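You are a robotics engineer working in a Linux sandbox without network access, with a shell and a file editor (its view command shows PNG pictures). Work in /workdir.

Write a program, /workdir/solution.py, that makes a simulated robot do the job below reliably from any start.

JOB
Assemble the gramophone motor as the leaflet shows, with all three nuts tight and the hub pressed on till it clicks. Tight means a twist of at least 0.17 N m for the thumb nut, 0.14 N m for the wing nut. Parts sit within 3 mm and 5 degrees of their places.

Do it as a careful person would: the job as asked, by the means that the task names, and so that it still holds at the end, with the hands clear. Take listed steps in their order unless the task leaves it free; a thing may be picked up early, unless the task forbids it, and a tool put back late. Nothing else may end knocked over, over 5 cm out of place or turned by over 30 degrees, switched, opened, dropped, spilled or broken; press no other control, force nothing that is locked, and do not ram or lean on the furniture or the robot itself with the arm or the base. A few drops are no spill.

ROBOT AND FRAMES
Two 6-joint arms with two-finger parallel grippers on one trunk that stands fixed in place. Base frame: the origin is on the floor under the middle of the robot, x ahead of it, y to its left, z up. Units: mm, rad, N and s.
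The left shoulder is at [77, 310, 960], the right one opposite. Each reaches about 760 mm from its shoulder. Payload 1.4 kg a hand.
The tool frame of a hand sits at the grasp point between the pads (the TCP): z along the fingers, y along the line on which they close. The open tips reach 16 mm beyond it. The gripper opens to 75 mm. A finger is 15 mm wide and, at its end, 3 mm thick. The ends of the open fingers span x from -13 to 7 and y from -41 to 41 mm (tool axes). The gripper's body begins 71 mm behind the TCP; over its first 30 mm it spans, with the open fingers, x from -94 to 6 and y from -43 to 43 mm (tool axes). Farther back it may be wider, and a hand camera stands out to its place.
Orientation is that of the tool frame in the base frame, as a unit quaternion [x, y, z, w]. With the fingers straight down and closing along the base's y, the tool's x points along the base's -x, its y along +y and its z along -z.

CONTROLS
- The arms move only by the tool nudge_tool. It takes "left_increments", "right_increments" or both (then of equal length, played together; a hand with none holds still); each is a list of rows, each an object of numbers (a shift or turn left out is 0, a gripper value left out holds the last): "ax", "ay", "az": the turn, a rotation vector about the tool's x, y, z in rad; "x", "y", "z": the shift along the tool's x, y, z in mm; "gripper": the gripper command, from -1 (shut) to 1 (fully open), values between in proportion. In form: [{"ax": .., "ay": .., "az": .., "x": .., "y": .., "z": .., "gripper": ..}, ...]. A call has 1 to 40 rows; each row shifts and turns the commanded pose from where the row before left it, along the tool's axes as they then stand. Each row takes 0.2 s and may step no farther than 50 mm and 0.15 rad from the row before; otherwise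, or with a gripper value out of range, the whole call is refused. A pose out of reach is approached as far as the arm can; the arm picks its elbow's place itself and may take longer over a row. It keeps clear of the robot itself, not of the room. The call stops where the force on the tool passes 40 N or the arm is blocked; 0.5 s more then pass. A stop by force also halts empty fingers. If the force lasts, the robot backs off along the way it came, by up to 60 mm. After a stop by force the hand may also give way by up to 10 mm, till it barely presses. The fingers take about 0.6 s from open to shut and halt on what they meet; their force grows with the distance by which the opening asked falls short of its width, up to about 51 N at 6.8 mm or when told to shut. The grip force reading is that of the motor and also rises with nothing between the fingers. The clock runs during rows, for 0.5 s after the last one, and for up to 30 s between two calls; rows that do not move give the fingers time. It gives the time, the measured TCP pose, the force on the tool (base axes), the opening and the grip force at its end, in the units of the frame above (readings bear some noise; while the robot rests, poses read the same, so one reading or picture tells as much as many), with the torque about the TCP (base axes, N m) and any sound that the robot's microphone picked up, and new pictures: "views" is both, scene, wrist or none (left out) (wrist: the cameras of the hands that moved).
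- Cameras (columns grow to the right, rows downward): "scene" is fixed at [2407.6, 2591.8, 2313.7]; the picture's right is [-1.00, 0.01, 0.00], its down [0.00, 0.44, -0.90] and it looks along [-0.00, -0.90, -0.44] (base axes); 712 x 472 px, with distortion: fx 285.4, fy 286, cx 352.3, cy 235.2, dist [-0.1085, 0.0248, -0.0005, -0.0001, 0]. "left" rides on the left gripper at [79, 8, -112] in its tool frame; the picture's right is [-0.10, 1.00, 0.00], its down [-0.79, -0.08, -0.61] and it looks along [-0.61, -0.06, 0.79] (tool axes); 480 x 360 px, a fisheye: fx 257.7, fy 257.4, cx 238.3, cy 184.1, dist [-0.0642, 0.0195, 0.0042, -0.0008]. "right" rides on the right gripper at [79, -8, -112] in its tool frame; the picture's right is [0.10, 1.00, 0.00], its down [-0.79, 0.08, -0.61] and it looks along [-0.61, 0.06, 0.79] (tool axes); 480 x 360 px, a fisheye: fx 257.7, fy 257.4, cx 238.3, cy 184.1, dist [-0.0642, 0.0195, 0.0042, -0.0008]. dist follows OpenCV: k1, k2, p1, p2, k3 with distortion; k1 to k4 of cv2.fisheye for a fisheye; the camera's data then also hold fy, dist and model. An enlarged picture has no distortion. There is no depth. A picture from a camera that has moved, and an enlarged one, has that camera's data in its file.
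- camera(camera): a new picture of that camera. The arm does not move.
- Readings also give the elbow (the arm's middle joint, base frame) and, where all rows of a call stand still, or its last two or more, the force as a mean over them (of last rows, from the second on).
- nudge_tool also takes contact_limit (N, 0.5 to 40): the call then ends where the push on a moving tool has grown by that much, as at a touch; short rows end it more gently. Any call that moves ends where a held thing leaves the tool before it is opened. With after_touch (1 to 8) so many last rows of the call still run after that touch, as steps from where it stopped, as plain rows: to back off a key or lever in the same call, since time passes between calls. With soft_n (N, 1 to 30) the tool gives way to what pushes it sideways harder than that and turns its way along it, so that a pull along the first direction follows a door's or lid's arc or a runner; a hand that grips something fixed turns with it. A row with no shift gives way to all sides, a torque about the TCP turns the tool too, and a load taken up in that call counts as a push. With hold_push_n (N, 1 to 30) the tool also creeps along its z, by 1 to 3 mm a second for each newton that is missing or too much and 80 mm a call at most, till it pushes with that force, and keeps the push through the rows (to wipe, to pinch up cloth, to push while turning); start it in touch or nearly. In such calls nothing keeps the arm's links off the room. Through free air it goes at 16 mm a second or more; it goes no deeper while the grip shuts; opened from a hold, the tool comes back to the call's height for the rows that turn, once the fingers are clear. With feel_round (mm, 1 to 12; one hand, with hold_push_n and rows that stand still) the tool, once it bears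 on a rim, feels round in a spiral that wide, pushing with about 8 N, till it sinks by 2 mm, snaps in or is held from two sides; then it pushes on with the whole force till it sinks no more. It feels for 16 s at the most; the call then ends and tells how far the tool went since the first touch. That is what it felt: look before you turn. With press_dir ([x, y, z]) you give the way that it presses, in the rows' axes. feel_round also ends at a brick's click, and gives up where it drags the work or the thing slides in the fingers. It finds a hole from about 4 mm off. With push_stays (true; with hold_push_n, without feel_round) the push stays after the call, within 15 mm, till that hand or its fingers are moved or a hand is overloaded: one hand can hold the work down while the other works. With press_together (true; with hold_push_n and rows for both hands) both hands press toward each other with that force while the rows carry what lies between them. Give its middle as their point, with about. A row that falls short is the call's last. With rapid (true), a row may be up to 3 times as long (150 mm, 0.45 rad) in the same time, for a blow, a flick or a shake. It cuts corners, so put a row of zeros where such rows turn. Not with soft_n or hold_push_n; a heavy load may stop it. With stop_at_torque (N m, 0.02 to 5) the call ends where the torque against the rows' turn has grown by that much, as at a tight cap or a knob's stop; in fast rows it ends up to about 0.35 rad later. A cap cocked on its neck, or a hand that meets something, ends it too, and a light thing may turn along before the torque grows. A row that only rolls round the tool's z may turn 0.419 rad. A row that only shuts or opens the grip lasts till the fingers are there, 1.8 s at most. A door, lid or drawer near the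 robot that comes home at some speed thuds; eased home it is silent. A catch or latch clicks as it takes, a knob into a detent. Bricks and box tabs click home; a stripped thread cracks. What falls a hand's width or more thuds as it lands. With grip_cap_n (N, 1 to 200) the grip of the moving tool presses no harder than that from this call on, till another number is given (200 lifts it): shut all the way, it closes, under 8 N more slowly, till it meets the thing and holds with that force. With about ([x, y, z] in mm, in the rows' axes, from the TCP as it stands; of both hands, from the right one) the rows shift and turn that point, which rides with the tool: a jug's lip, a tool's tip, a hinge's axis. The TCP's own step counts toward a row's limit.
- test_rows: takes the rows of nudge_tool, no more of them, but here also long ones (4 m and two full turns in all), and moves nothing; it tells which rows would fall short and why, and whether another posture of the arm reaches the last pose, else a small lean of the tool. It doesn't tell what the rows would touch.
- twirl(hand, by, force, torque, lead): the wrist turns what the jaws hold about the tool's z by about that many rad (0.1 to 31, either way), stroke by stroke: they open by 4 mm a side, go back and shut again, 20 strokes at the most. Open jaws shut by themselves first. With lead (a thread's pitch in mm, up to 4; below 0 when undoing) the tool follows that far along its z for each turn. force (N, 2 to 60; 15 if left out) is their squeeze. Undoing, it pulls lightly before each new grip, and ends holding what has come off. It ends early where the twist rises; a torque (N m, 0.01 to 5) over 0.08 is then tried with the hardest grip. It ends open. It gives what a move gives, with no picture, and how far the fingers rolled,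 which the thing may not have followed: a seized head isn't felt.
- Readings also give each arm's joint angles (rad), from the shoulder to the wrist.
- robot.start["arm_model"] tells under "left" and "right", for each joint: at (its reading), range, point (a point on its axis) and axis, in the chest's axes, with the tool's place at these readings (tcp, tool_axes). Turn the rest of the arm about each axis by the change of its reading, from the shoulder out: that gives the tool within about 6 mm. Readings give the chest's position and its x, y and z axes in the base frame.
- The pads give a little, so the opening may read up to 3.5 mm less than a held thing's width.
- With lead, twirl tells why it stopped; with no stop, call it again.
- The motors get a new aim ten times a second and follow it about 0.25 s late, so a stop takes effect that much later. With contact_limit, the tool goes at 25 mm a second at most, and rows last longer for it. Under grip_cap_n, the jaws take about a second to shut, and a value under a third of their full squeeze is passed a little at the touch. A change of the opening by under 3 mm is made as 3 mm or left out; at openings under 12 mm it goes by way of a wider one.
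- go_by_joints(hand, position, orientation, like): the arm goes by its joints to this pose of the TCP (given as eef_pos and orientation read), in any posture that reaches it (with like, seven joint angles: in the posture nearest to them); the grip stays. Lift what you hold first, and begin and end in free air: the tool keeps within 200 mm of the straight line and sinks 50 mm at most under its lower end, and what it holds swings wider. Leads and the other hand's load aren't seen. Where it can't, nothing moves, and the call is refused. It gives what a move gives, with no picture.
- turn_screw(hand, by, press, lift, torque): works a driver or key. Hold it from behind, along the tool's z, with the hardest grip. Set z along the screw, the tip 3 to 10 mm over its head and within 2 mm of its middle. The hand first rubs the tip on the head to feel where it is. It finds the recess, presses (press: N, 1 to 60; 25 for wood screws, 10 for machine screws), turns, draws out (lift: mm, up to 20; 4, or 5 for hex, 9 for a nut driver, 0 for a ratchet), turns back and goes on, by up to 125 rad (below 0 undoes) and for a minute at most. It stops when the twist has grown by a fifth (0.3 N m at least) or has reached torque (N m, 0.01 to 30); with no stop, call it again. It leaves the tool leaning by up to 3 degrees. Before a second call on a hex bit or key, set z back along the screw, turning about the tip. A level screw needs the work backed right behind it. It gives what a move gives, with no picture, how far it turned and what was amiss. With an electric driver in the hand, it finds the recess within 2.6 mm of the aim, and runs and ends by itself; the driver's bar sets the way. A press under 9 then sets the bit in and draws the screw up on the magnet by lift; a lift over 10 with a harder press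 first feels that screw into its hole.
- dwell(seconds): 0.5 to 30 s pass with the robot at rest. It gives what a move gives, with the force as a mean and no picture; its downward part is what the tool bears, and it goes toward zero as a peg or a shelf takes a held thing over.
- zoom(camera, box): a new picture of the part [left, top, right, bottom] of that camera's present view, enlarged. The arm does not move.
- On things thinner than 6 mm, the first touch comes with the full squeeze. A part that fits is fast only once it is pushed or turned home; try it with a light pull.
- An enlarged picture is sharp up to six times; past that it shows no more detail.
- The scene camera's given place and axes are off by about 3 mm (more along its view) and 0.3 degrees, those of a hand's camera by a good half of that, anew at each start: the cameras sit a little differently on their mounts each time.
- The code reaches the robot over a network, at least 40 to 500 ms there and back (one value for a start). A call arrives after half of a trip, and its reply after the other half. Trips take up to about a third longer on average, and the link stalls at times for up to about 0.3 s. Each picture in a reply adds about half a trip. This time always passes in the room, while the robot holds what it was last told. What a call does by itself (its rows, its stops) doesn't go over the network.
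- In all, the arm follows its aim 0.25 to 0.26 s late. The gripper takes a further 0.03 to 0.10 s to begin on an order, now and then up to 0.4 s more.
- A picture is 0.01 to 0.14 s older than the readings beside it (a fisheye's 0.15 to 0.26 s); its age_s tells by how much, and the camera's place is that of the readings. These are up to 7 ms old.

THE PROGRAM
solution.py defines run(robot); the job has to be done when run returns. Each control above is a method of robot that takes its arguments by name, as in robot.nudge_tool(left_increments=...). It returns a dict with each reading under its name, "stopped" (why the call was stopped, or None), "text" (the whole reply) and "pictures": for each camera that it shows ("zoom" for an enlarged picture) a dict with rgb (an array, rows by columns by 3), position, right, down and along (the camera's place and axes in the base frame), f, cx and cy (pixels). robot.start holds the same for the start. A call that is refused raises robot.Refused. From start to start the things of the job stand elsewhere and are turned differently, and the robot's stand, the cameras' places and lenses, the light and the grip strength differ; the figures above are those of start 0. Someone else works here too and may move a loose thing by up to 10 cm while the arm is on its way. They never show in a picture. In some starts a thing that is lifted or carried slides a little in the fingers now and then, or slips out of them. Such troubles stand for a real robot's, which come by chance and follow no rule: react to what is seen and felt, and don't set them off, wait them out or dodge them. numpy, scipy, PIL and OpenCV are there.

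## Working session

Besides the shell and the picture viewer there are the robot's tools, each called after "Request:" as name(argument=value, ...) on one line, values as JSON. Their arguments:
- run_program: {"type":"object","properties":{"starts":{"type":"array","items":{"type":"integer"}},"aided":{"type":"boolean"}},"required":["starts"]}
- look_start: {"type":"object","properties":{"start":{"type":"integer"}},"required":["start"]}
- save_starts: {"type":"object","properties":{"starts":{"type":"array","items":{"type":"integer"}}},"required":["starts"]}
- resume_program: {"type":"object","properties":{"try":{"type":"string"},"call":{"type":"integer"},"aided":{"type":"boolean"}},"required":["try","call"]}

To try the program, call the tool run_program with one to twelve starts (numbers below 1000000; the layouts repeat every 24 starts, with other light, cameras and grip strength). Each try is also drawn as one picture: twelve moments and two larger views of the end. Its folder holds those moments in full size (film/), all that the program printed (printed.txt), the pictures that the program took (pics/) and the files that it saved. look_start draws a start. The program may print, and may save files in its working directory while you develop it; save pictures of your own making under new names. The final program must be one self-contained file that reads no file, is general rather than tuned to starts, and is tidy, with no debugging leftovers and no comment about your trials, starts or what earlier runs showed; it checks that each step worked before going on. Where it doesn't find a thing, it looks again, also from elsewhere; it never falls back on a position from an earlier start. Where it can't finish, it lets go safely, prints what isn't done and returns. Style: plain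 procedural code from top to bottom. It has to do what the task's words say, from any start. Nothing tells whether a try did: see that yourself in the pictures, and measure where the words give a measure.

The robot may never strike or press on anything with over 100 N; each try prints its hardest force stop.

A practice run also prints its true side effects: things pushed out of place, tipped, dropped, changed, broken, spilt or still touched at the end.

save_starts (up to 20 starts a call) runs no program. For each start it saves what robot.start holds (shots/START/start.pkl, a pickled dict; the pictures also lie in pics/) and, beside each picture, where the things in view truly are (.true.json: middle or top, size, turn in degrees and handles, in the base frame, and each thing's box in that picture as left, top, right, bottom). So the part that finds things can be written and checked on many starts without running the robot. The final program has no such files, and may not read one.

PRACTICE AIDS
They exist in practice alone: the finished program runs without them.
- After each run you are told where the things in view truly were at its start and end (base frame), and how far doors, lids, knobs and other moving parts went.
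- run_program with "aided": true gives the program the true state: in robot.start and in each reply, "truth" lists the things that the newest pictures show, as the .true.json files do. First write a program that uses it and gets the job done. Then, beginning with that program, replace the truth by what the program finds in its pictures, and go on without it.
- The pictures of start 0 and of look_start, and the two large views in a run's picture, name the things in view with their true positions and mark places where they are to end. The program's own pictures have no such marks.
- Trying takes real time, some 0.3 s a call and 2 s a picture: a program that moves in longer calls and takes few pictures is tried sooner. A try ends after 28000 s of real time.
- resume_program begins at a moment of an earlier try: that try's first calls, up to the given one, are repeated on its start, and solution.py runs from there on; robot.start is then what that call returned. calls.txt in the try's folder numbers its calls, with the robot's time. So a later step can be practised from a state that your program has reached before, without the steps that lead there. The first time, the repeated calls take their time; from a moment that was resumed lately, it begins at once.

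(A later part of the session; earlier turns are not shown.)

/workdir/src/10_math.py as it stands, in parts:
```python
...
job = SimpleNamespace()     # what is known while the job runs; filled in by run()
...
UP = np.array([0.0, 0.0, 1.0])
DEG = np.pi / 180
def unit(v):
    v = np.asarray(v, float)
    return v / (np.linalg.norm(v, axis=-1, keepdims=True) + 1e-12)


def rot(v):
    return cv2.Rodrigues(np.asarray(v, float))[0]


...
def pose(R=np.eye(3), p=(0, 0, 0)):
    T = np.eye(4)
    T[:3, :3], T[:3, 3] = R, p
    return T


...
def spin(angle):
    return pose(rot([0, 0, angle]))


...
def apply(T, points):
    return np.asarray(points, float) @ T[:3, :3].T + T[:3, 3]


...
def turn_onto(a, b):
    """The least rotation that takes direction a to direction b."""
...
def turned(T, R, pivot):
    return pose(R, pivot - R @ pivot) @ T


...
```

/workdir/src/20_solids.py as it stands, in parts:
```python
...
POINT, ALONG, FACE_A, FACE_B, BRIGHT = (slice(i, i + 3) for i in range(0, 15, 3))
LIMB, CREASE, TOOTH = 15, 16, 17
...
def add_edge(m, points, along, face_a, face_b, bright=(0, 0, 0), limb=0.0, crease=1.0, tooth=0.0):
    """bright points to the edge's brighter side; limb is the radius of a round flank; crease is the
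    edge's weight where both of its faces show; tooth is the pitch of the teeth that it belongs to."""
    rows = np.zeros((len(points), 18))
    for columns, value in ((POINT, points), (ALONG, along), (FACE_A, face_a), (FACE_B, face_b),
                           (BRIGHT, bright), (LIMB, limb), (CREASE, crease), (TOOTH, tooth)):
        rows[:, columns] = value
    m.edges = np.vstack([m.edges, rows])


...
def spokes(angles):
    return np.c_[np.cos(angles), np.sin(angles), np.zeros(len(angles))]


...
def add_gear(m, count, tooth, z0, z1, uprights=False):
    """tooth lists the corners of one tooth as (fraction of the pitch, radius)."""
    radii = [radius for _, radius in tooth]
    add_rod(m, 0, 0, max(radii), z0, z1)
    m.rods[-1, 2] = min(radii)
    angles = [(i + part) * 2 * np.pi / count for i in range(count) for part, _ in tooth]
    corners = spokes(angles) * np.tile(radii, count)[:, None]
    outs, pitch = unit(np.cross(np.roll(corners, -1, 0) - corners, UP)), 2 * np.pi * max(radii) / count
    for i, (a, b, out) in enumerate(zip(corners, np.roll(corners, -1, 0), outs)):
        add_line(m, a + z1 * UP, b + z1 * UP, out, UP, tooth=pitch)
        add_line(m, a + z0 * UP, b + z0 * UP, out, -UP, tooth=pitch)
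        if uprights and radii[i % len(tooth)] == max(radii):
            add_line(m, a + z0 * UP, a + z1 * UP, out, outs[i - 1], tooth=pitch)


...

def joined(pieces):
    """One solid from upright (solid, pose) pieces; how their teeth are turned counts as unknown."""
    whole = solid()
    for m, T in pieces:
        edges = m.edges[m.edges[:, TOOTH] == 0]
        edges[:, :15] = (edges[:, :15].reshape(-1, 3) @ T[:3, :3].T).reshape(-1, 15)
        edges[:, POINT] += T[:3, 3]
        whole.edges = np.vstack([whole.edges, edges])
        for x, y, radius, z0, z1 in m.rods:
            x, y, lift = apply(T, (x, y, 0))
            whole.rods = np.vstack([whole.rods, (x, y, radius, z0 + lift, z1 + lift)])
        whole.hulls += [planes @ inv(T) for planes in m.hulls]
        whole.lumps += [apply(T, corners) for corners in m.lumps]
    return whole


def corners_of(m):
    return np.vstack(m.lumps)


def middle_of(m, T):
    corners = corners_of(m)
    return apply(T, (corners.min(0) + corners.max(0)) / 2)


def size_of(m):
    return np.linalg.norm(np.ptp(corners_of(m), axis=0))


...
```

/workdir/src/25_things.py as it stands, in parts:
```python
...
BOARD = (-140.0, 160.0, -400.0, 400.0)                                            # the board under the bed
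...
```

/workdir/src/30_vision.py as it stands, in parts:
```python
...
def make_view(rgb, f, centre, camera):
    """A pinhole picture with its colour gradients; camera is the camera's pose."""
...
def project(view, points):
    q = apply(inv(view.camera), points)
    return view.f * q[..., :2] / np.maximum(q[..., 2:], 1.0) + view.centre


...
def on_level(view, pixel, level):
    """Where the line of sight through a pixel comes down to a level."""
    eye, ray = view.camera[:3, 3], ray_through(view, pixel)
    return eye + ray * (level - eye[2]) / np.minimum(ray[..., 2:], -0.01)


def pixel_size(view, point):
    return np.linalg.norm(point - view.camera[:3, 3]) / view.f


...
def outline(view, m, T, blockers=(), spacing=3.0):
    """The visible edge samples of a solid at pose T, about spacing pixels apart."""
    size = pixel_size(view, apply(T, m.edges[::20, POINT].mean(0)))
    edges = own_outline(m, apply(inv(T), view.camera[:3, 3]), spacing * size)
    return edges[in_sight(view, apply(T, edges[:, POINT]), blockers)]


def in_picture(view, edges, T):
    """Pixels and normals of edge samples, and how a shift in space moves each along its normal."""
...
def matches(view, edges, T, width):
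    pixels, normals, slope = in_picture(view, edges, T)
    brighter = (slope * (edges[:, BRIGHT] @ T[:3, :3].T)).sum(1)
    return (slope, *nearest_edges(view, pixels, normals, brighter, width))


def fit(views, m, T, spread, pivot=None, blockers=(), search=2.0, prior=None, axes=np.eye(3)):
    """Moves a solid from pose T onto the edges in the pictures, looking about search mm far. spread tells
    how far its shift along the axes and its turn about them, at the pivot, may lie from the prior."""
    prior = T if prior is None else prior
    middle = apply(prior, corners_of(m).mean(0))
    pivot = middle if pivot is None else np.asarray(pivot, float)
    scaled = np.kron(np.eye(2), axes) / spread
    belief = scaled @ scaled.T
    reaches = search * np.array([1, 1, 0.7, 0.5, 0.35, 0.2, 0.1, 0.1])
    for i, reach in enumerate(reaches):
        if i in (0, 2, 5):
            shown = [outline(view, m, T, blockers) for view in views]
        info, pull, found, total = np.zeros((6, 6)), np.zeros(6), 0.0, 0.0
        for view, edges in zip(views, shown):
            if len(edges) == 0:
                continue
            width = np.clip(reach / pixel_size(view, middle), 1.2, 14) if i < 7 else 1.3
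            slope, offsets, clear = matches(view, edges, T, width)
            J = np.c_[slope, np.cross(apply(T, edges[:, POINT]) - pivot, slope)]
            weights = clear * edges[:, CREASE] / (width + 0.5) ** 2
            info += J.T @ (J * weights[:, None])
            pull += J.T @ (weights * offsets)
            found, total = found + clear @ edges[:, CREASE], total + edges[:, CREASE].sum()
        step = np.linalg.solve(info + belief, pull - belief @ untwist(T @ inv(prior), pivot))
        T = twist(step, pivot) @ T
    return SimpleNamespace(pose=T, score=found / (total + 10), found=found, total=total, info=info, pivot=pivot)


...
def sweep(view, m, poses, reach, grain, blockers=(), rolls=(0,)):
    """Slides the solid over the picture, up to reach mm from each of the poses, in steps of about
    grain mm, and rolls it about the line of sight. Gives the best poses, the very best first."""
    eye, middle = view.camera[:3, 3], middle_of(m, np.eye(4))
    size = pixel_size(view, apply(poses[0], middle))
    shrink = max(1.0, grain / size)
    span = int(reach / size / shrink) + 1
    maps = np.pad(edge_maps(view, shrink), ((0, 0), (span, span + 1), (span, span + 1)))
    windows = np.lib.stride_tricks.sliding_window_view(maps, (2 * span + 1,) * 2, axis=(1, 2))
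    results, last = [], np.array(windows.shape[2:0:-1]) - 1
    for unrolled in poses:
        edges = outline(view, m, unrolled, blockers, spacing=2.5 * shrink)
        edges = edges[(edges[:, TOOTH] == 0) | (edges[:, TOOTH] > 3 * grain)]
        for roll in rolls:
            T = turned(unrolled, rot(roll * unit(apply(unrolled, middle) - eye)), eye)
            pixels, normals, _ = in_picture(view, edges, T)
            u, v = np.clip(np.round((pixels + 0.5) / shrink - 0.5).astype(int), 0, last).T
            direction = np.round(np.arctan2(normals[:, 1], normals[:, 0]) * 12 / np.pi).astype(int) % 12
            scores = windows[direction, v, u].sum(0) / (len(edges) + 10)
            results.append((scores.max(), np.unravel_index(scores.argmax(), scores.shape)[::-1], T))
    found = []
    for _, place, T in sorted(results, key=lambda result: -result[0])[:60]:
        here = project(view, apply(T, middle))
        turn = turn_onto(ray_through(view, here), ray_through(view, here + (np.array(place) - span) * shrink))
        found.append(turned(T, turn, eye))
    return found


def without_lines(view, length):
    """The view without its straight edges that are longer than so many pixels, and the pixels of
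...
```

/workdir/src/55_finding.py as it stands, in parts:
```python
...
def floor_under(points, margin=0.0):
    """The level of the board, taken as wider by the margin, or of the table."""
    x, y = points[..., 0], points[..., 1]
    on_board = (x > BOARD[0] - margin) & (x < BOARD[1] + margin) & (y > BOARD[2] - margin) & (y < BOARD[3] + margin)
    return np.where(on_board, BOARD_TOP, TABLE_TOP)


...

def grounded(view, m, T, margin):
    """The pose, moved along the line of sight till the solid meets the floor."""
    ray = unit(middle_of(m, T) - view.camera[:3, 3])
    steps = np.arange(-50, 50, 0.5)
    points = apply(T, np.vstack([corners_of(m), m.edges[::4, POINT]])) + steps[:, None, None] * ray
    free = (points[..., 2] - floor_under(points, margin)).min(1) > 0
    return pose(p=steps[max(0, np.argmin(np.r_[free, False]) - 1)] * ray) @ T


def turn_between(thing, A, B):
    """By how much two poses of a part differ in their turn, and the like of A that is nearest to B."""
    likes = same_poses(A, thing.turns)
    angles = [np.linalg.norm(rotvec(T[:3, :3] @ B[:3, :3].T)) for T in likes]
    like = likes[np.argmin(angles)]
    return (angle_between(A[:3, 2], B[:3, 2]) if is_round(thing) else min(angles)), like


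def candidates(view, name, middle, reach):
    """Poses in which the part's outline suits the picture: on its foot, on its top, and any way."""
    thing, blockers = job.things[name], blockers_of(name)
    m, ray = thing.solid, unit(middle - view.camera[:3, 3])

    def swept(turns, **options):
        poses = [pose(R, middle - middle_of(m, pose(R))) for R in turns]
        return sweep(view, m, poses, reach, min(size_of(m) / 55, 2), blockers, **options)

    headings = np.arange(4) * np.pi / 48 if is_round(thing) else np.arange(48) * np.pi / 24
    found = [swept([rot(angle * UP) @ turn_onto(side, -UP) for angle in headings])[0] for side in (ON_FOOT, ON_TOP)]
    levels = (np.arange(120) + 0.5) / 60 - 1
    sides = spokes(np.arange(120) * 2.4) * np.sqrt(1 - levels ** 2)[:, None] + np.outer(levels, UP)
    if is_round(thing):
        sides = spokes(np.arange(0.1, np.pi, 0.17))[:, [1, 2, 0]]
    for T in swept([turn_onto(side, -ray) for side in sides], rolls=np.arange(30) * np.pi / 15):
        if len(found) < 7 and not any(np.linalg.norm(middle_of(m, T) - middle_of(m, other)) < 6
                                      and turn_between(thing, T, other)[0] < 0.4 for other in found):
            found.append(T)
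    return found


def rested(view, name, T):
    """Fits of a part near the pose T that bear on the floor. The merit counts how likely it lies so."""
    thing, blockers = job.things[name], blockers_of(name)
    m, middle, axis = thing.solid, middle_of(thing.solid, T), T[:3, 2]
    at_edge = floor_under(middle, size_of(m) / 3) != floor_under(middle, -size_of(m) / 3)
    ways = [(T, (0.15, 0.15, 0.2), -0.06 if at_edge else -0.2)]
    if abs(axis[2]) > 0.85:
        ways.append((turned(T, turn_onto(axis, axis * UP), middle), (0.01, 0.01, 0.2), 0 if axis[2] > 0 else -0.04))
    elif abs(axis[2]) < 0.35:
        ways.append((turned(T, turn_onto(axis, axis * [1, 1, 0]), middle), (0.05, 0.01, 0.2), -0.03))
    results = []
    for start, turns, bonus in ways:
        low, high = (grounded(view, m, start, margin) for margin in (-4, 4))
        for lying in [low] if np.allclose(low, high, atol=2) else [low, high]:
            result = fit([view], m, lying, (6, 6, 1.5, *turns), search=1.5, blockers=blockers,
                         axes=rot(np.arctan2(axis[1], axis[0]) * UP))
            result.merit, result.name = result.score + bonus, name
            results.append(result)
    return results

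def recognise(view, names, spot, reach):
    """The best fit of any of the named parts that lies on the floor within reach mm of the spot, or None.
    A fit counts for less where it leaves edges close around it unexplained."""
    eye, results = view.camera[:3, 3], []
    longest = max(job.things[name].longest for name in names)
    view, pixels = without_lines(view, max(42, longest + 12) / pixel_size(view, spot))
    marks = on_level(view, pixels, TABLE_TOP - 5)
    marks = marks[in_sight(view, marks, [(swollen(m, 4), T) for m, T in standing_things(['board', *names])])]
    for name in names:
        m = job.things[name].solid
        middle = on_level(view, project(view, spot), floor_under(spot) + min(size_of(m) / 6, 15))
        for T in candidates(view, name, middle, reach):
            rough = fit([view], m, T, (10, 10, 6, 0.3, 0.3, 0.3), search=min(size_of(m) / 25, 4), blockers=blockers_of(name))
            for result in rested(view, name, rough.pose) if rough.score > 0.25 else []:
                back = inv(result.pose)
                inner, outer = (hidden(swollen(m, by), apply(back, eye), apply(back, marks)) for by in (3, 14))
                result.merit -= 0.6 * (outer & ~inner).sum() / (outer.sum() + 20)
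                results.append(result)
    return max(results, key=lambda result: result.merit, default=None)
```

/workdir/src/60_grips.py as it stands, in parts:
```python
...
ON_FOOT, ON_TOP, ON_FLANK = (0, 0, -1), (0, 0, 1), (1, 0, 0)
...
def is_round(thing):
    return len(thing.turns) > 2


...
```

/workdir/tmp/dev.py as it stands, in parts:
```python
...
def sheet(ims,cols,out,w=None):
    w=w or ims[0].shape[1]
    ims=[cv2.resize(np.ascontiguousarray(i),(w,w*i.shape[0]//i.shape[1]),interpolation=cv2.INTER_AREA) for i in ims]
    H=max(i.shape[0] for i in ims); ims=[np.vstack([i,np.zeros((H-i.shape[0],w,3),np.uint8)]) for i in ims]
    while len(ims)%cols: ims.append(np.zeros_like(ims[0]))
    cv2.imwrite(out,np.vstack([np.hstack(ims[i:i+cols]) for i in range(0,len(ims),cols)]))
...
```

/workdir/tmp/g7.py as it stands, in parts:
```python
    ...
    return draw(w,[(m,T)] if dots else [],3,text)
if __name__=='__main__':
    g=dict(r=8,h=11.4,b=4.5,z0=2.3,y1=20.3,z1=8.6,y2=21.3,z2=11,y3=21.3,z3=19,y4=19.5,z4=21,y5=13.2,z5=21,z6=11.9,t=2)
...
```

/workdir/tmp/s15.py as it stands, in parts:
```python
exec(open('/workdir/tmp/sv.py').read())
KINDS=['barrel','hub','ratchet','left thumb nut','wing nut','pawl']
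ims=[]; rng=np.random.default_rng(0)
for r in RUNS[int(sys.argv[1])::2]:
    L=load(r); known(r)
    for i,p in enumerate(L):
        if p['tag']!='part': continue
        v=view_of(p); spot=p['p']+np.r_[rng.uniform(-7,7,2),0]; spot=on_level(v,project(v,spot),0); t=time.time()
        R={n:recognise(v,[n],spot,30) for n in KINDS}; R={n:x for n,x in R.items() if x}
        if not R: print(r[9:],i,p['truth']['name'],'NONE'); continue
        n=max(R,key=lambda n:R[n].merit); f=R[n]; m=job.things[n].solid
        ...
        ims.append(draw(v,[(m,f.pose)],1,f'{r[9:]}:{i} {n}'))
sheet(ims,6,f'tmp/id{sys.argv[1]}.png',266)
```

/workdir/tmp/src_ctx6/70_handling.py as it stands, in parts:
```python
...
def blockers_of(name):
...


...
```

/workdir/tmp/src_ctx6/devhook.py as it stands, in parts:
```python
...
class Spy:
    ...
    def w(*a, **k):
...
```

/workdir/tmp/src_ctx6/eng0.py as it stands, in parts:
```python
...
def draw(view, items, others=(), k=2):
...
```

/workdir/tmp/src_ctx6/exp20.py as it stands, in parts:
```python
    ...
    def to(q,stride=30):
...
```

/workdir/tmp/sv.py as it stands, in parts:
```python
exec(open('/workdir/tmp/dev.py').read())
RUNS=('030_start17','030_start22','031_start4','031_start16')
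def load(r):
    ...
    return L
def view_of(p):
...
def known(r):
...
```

```bash
cd /workdir; cat > tmp/s16.py <<'EOF'
exec(open('/workdir/tmp/sv.py').read())
ims=[]
for r,i,n in (('030_start17',6,'ratchet'),('030_start17',11,'left thumb nut'),('030_start17',19,'left thumb nut'),('030_start17',20,'left thumb nut'),('031_start4',10,'ratchet'),('031_start4',16,'left thumb nut')):
    L=load(r); known(r); p=L[i]; v=view_of(p); spot=on_level(v,project(v,p['p']),0)
    f=recognise(v,[n],spot,30); w,px=without_lines(v,42/pixel_size(v,spot))
    v.rgb=(v.rgb*(0.6+0.4*w.keep[...,None])).astype(np.uint8)
    ims.append(draw(v,[(job.things[n].solid,f.pose)] if f else [],2,f'{r[9:]}:{i} {f and round(f.score,2)}'))
sheet(ims,3,'tmp/id.png',530)
EOF
python3 tmp/s16.py
```

```text
(no output)
```

View /workdir/tmp/id.png

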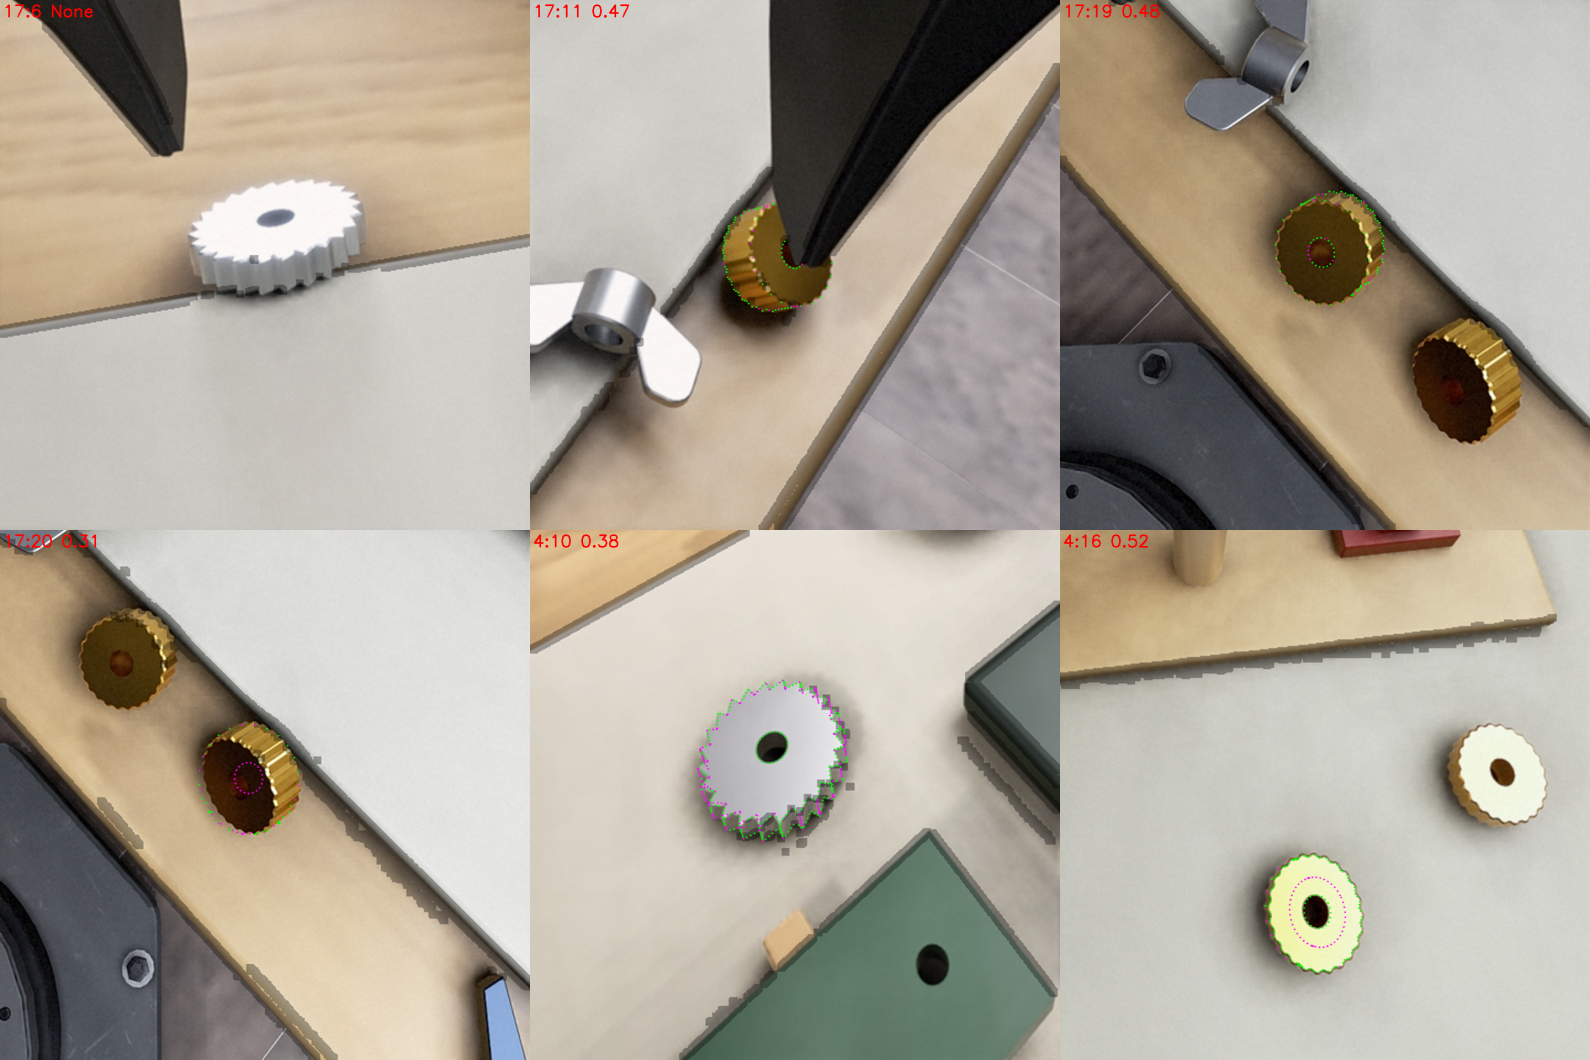

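```bash
cd /workdir; python3 - <<'EOF'
p='src/20_solids.py'; s=open(p).read()
s=s.replace("-1, 0) - corners, UP)), 2 * np.pi * max(radii) / count","-1, 0) - corners, UP)), 2 * np.pi / count")
s=s.replace("tooth is the pitch of the teeth that it belongs to.","tooth is the angle from one tooth to the next.")
s=s.replace('''def joined(pieces):''','''def moved_edges(edges, T):
    edges = edges.copy()
    edges[:, :15] = (edges[:, :15].reshape(-1, 3) @ T[:3, :3].T).reshape(-1, 15)
    edges[:, POINT] += T[:3, 3]
    return edges


def tooth_phases(edges, count):
    """The edges with their teeth turned on by even shares of a pitch."""
    plain, teeth = edges[edges[:, TOOTH] == 0], edges[edges[:, TOOTH] > 0]
    if len(teeth) == 0:
        return [edges]
    return [np.vstack([plain, moved_edges(teeth, spin(teeth[0, TOOTH] * (i / count - 0.5)))]) for i in range(count)]


def joined(pieces):''')
s=s.replace('''        edges = m.edges[m.edges[:, TOOTH] == 0]
        edges[:, :15] = (edges[:, :15].reshape(-1, 3) @ T[:3, :3].T).reshape(-1, 15)
        edges[:, POINT] += T[:3, 3]
        whole.edges = np.vstack([whole.edges, edges])
''','''        whole.edges = np.vstack([whole.edges, moved_edges(m.edges[m.edges[:, TOOTH] == 0], T)])
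''')
open(p,'w').write(s)
p='src/30_vision.py'; s=open(p).read()
s=s.replace('''def fit(views, m, T, spread''','''def outline_in_phase(view, m, T, blockers):
    """The outline, with the teeth turned as the picture shows them."""
    phases = tooth_phases(outline(view, m, T, blockers), 8)
    return phases[0] if len(phases) == 1 else max(phases, key=lambda edges: matches(view, edges, T, 1.5)[2].sum())


def fit(views, m, T, spread''')
s=s.replace("shown = [outline(view, m, T, blockers) for view in views]","shown = [outline_in_phase(view, m, T, blockers) for view in views]")
s=s.replace("if i in (0, 2, 5):","if i in (0, 2, 4, 6):")
a=s.index("        edges = edges[(edges[:, TOOTH] == 0)"); b=s.index("    found = []\n    for _, place, T in sorted")
s=s[:a]+'''        pitches = edges[:, TOOTH] * np.linalg.norm(edges[:, :2], axis=1)
        phases = tooth_phases(edges[(pitches == 0) | (pitches > 3 * grain)], 3)
        for roll in rolls:
            T = turned(unrolled, rot(roll * unit(apply(unrolled, middle) - eye)), eye)
            pixels, normals, _ = in_picture(view, np.vstack(phases), T)
            u, v = np.clip(np.round((pixels + 0.5) / shrink - 0.5).astype(int), 0, last).T.reshape(2, len(phases), -1)
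            direction = np.round(np.arctan2(normals[:, 1], normals[:, 0]) * 12 / np.pi).astype(int) % 12
            scores = windows[direction.reshape(u.shape), v, u].sum(1).max(0) / (len(phases[0]) + 10)
            results.append((scores.max(), np.unravel_index(scores.argmax(), scores.shape)[::-1], T))
'''+s[b:]
open(p,'w').write(s)
p='src/55_finding.py'; s=open(p).read()
a=s.index("def grounded(view"); b=s.index("def turn_between")
s=s[:a]+'''def way_to_floor(m, T, ray, margin):
    """How far the solid can move along the ray till it meets the floor."""
    steps = np.arange(-60, 60, 0.5)
    points = apply(T, np.vstack([corners_of(m), m.edges[::4, POINT]])) + steps[:, None, None] * ray
    free = (points[..., 2] - floor_under(points, margin)).min(1) > 0
    return steps[max(0, np.argmin(np.r_[free, False]) - 1)]


def board_edge(point):
    """How far the board's nearest edge is, and its outward direction."""
    gaps = abs(np.array(BOARD) - point[[0, 0, 1, 1]])
    return gaps.min(), np.array([(-1.0, 0, 0), (1, 0, 0), (0, -1, 0), (0, 1, 0)])[gaps.argmin()]


'''+s[b:]
a=s.index("def candidates("); b=s.index("def recognise(")
s=s[:a]+'''def candidates(view, name, middle, reach):
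    """Poses in which the part's outline suits the picture: on its foot, on its top, tipped over the
    board's edge, and any way."""
    thing, blockers = job.things[name], blockers_of(name)
    m, ray = thing.solid, unit(middle - view.camera[:3, 3])

    def swept(turns, **options):
        poses = [pose(R, middle - middle_of(m, pose(R))) for R in turns]
        return sweep(view, m, poses, reach, min(size_of(m) / 55, 2), blockers, **options)

    def add(poses, count):
        fresh = (T for T in poses if not any(np.linalg.norm(middle_of(m, T) - middle_of(m, other)) < 5
                                             and turn_between(thing, T, other)[0] < 0.25 for other in found))
        for _, T in zip(range(count), fresh):
            found.append(T)

    found, (gap, outward) = [], board_edge(middle)
    for side in (ON_FOOT, ON_TOP):
        flat = turn_onto(side, -UP)
        add(swept([rot(angle * UP) @ flat for angle in np.arange(1 if is_round(thing) else 48) * np.pi / 24]), 1)
        if is_round(thing) and gap < size_of(m) / 3 + reach:
            add(swept([rot(tilt * np.cross(UP, outward)) @ flat for tilt in np.arange(10, 70, 4) * DEG]), 2)
    if is_round(thing):
        sides = spokes(np.arange(0.1, np.pi, 0.17))[:, [1, 2, 0]]
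    else:
        levels = (np.arange(120) + 0.5) / 60 - 1
        sides = spokes(np.arange(120) * 2.4) * np.sqrt(1 - levels ** 2)[:, None] + np.outer(levels, UP)
    add(swept([turn_onto(side, -ray) for side in sides], rolls=np.arange(30) * np.pi / 15), 3 if is_round(thing) else 5)
    return found


def rested(view, name, T):
    """Fits of a part near the pose T that bear on the floor. The merit counts how likely it lies so."""
    thing, blockers = job.things[name], blockers_of(name)
    m, middle, axis = thing.solid, middle_of(thing.solid, T), T[:3, 2]
    ray, results = unit(middle - view.camera[:3, 3]), []
    ways = [(T, (0.15, 0.15, 0.2), -0.05 if board_edge(middle)[0] < size_of(m) / 3 + 6 else -0.2)]
    if abs(axis[2]) > 0.85:
        ways.append((turned(T, turn_onto(axis, axis * UP), middle), (0.01, 0.01, 0.2), 0))
    elif abs(axis[2]) < 0.35:
        ways.append((turned(T, turn_onto(axis, axis * [1, 1, 0]), middle), (0.05, 0.01, 0.2), -0.02))
    for start, turns, bonus in ways:
        result = fit([view], m, start, (8, 8, 8, *turns), search=1.5, blockers=blockers,
                     axes=rot(np.arctan2(axis[1], axis[0]) * UP))
        step = np.clip(0, *(way_to_floor(m, result.pose, ray, margin) for margin in (4, -4)))
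        result.pose, result.name = pose(p=step * ray) @ result.pose, name
        result.merit = result.score + bonus - 0.04 * (axis[2] < -0.5) - (step / 60) ** 2
        results.append(result)
    return results


'''+s[b:]
s=s.replace("if rough.score > 0.25 else","if rough.score > 0.2 else")
open(p,'w').write(s)
EOF
OMP_NUM_THREADS=1 python3 tmp/s15.py 0 > tmp/o0.txt 2>&1 & OMP_NUM_THREADS=1 python3 tmp/s15.py 1 > tmp/o1.txt 2>&1; wait; cat tmp/o0.txt tmp/o1.txt
```

```text
17 2 spring  t 0 -> barrel err [-0.  1.  1.] tilt 1 s0.58 m0.57 |  12.5s
17 5 spring  t 0 -> barrel err [ 2. -0.  0.] tilt 1 s0.64 m0.62 |  12.7s
17 6 ratchet t 23 -> ratchet err [1. 1. 1.] tilt 22 s0.40 m0.33 |  11.8s
17 8 spring  t 0 -> barrel err [1. 1. 1.] tilt 1 s0.46 m0.44 |  11.3s
17 9 turntab t 0 -> hub err [1. 0. 0.] tilt 0 s0.62 m0.62 |  11.5s
17 11 thumb n t 28 -> left th err [-1.  3.  2.] tilt 32 s0.47 m0.32 |  9.2s
17 12 wing nu t 90 -> wing nu err [-2.  2.  0.] tilt 90 s0.59 m0.41 | pawl:0.16 11.6s
17 16 pawl t 0 -> pawl err [-4.  1.  0.] tilt 0 s0.64 m0.64 | b nut:0.24 g nut:0.23 11.9s
17 18 pawl t 0 -> pawl err [-2. -3.  0.] tilt 0 s0.60 m0.55 | tchet:0.13 b nut:0.32 g nut:0.18 10.4s
17 19 thumb n t 28 -> left th err [-3. -2.  0.] tilt 27 s0.48 m0.40 |  13.6s
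17 20 thumb n t 51 -> left th err [-3. -2.  1.] tilt 54 s0.41 m0.33 |  13.2s
17 21 wing nu t 90 -> wing nu err [-3. -1.  0.] tilt 89 s0.52 m0.47 |  12.5s
4 1 wing nu t 90 -> wing nu err [1. 3. 0.] tilt 90 s0.57 m0.46 |  10.7s
4 3 ratchet t 0 -> ratchet err [4. 5. 0.] tilt 0 s0.51 m0.37 |  10.1s
4 4 wing nu t 90 -> wing nu err [3. 5. 0.] tilt 90 s0.63 m0.42 |  8.9s
4 7 spring  t 12 -> barrel err [13.  6. -0.] tilt 11 s0.58 m0.44 |  12.3s
4 8 ratchet t 0 -> ratchet err [7. 6. 0.] tilt 0 s0.44 m0.32 |  9.2s
4 10 ratchet t 0 -> hub err [ 6.  7. 12.] tilt 0 s0.21 m0.15 | tchet:0.13 10.2s
4 11 turntab t 0 -> hub err [17.  2.  0.] tilt 1 s0.72 m0.63 |  11.7s
4 13 pawl t 0 -> pawl err [-3.  1.  0.] tilt 0 s0.84 m0.79 | b nut:0.22 g nut:0.19 11.7s
4 15 thumb n t 0 -> left th err [-1. -1.  0.] tilt 0 s0.78 m0.68 |  9.7s
4 16 thumb n t 0 -> left th err [-1. -1.  0.] tilt 0 s0.75 m0.70 | hub:0.17 9.3s
4 19 thumb n t 0 -> left th err [-4. -0.  0.] tilt 0 s0.80 m0.69 |  9.9s
4 21 pawl t 0 -> pawl err [-4.  1.  0.] tilt 1 s0.78 m0.76 | b nut:0.25 g nut:0.20 10.7s
22 1 wing nu t 99 -> wing nu err [-4.  1.  0.] tilt 98 s0.57 m0.47 |  12.0s
22 5 spring  t 0 -> barrel err [ 1. -0.  0.] tilt 0 s0.56 m0.55 |  10.6s
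22 6 ratchet t 24 -> ratchet err [0. 1. 1.] tilt 23 s0.45 m0.36 |  11.9s
22 8 spring  t 0 -> barrel err [2. 1. 0.] tilt 0 s0.58 m0.57 |  13.6s
22 9 turntab t 0 -> hub err [ 2. -0.  0.] tilt 1 s0.73 m0.63 |  13.1s
22 11 thumb n t 0 -> left th err [-2.  2.  0.] tilt 1 s0.60 m0.54 |  12.0s
22 12 wing nu t 99 -> wing nu err [-3.  2. -1.] tilt 95 s0.53 m0.46 | pawl:0.23 10.3s
22 14 thumb n t 0 -> left th err [ 6. -6.  0.] tilt 0 s0.59 m0.56 | hub:0.19 8.9s
22 17 pawl t 90 -> pawl err [-5.  1.  2.] tilt 91 s0.72 m0.66 | hub:0.17 tchet:0.17 b nut:0.43 g nut:0.20 12.6s
22 18 thumb n t 0 -> left th err [-4.  0.  0.] tilt 0 s0.71 m0.70 |  10.8s
22 20 thumb n t 0 -> left th err [-4. -2.  0.] tilt 0 s0.51 m0.51 | g nut:0.15 12.9s
16 1 pawl t 0 -> pawl err [-3.  1.  0.] tilt 1 s0.74 m0.74 | b nut:0.19 g nut:0.16 9.5s
16 3 pawl t 0 -> pawl err [-2. -0.  0.] tilt 0 s0.67 m0.67 | b nut:0.18 g nut:0.16 9.3s
16 6 spring  t 0 -> barrel err [2. 0. 1.] tilt 0 s0.54 m0.53 | b nut:0.10 12.5s
16 7 ratchet t 0 -> ratchet err [2. 3. 0.] tilt 0 s0.45 m0.37 |  11.7s
16 8 wing nu t 90 -> wing nu err [1. 3. 0.] tilt 90 s0.45 m0.42 |  10.1s
16 10 spring  t 0 -> barrel err [2. 1. 1.] tilt 1 s0.52 m0.51 | pawl:0.22 12.1s
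16 11 turntab t 0 -> hub err [ 2. -0.  0.] tilt 1 s0.67 m0.67 |  12.1s
16 16 thumb n t 0 -> left th err [-3. -1.  0.] tilt 0 s0.49 m0.49 |  9.5s
16 17 thumb n t 0 -> left th err [-3. -1.  0.] tilt 0 s0.72 m0.67 | hub:0.23 12.7s
16 19 thumb n t 0 -> left th err [-2. -3.  2.] tilt 15 s0.61 m0.48 | hub:0.16 g nut:0.15 11.0s
```

```bash
cd /workdir; cat > tmp/s16.py <<'EOF'
exec(open('/workdir/tmp/sv.py').read())
def crop(v,m,T,text,mm=30,dots=True):
    c=project(v,middle_of(m,T)); h=int(mm/pixel_size(v,middle_of(m,T)))
    u0,v0=int(max(0,c[0]-h)),int(max(0,c[1]-h))
    w=make_view(v.rgb[v0:v0+2*h,u0:u0+2*h].copy(),v.f,v.centre-(u0,v0),v.camera); w.blockers=v.blockers
    im=cv2.resize((255*(w.rgb[:,:,::-1]/255.)**0.75).astype(np.uint8),None,fx=4,fy=4,interpolation=cv2.INTER_CUBIC)
    e=outline_in_phase(w,m,T,[]); 
    for p,ww in zip(in_picture(w,e,T)[0],matches(w,e,T,1.3)[2]): cv2.circle(im,tuple(np.round(((p+0.5)*4-0.5)*8).astype(int)),12,(0,200,0) if ww>0.3 else (255,0,255),-1,cv2.LINE_AA,3)
    im=np.ascontiguousarray(im[::-1,::-1]); cv2.putText(im,text,(5,30),0,1,(0,0,255),2); return im
if __name__=='__main__':
  ims=[]
  for r,i,n in (('031_start16',19,'left thumb nut'),('031_start16',16,'left thumb nut'),('030_start17',6,'ratchet'),('031_start4',10,'ratchet'),('031_start4',3,'ratchet'),('031_start16',7,'ratchet')):
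    L=load(r); known(r); p=L[i]; v=view_of(p); spot=on_level(v,project(v,p['p']),0)
    f=recognise(v,[n],spot,30)
    ims.append(crop(v,job.things[n].solid,f.pose,f'{r[9:]}:{i} {f and round(f.score,2)}',25 if n=='ratchet' else 18))
  sheet(ims,3,'tmp/id.png',530)
EOF
python3 tmp/s16.py
```

```text
(no output)
```

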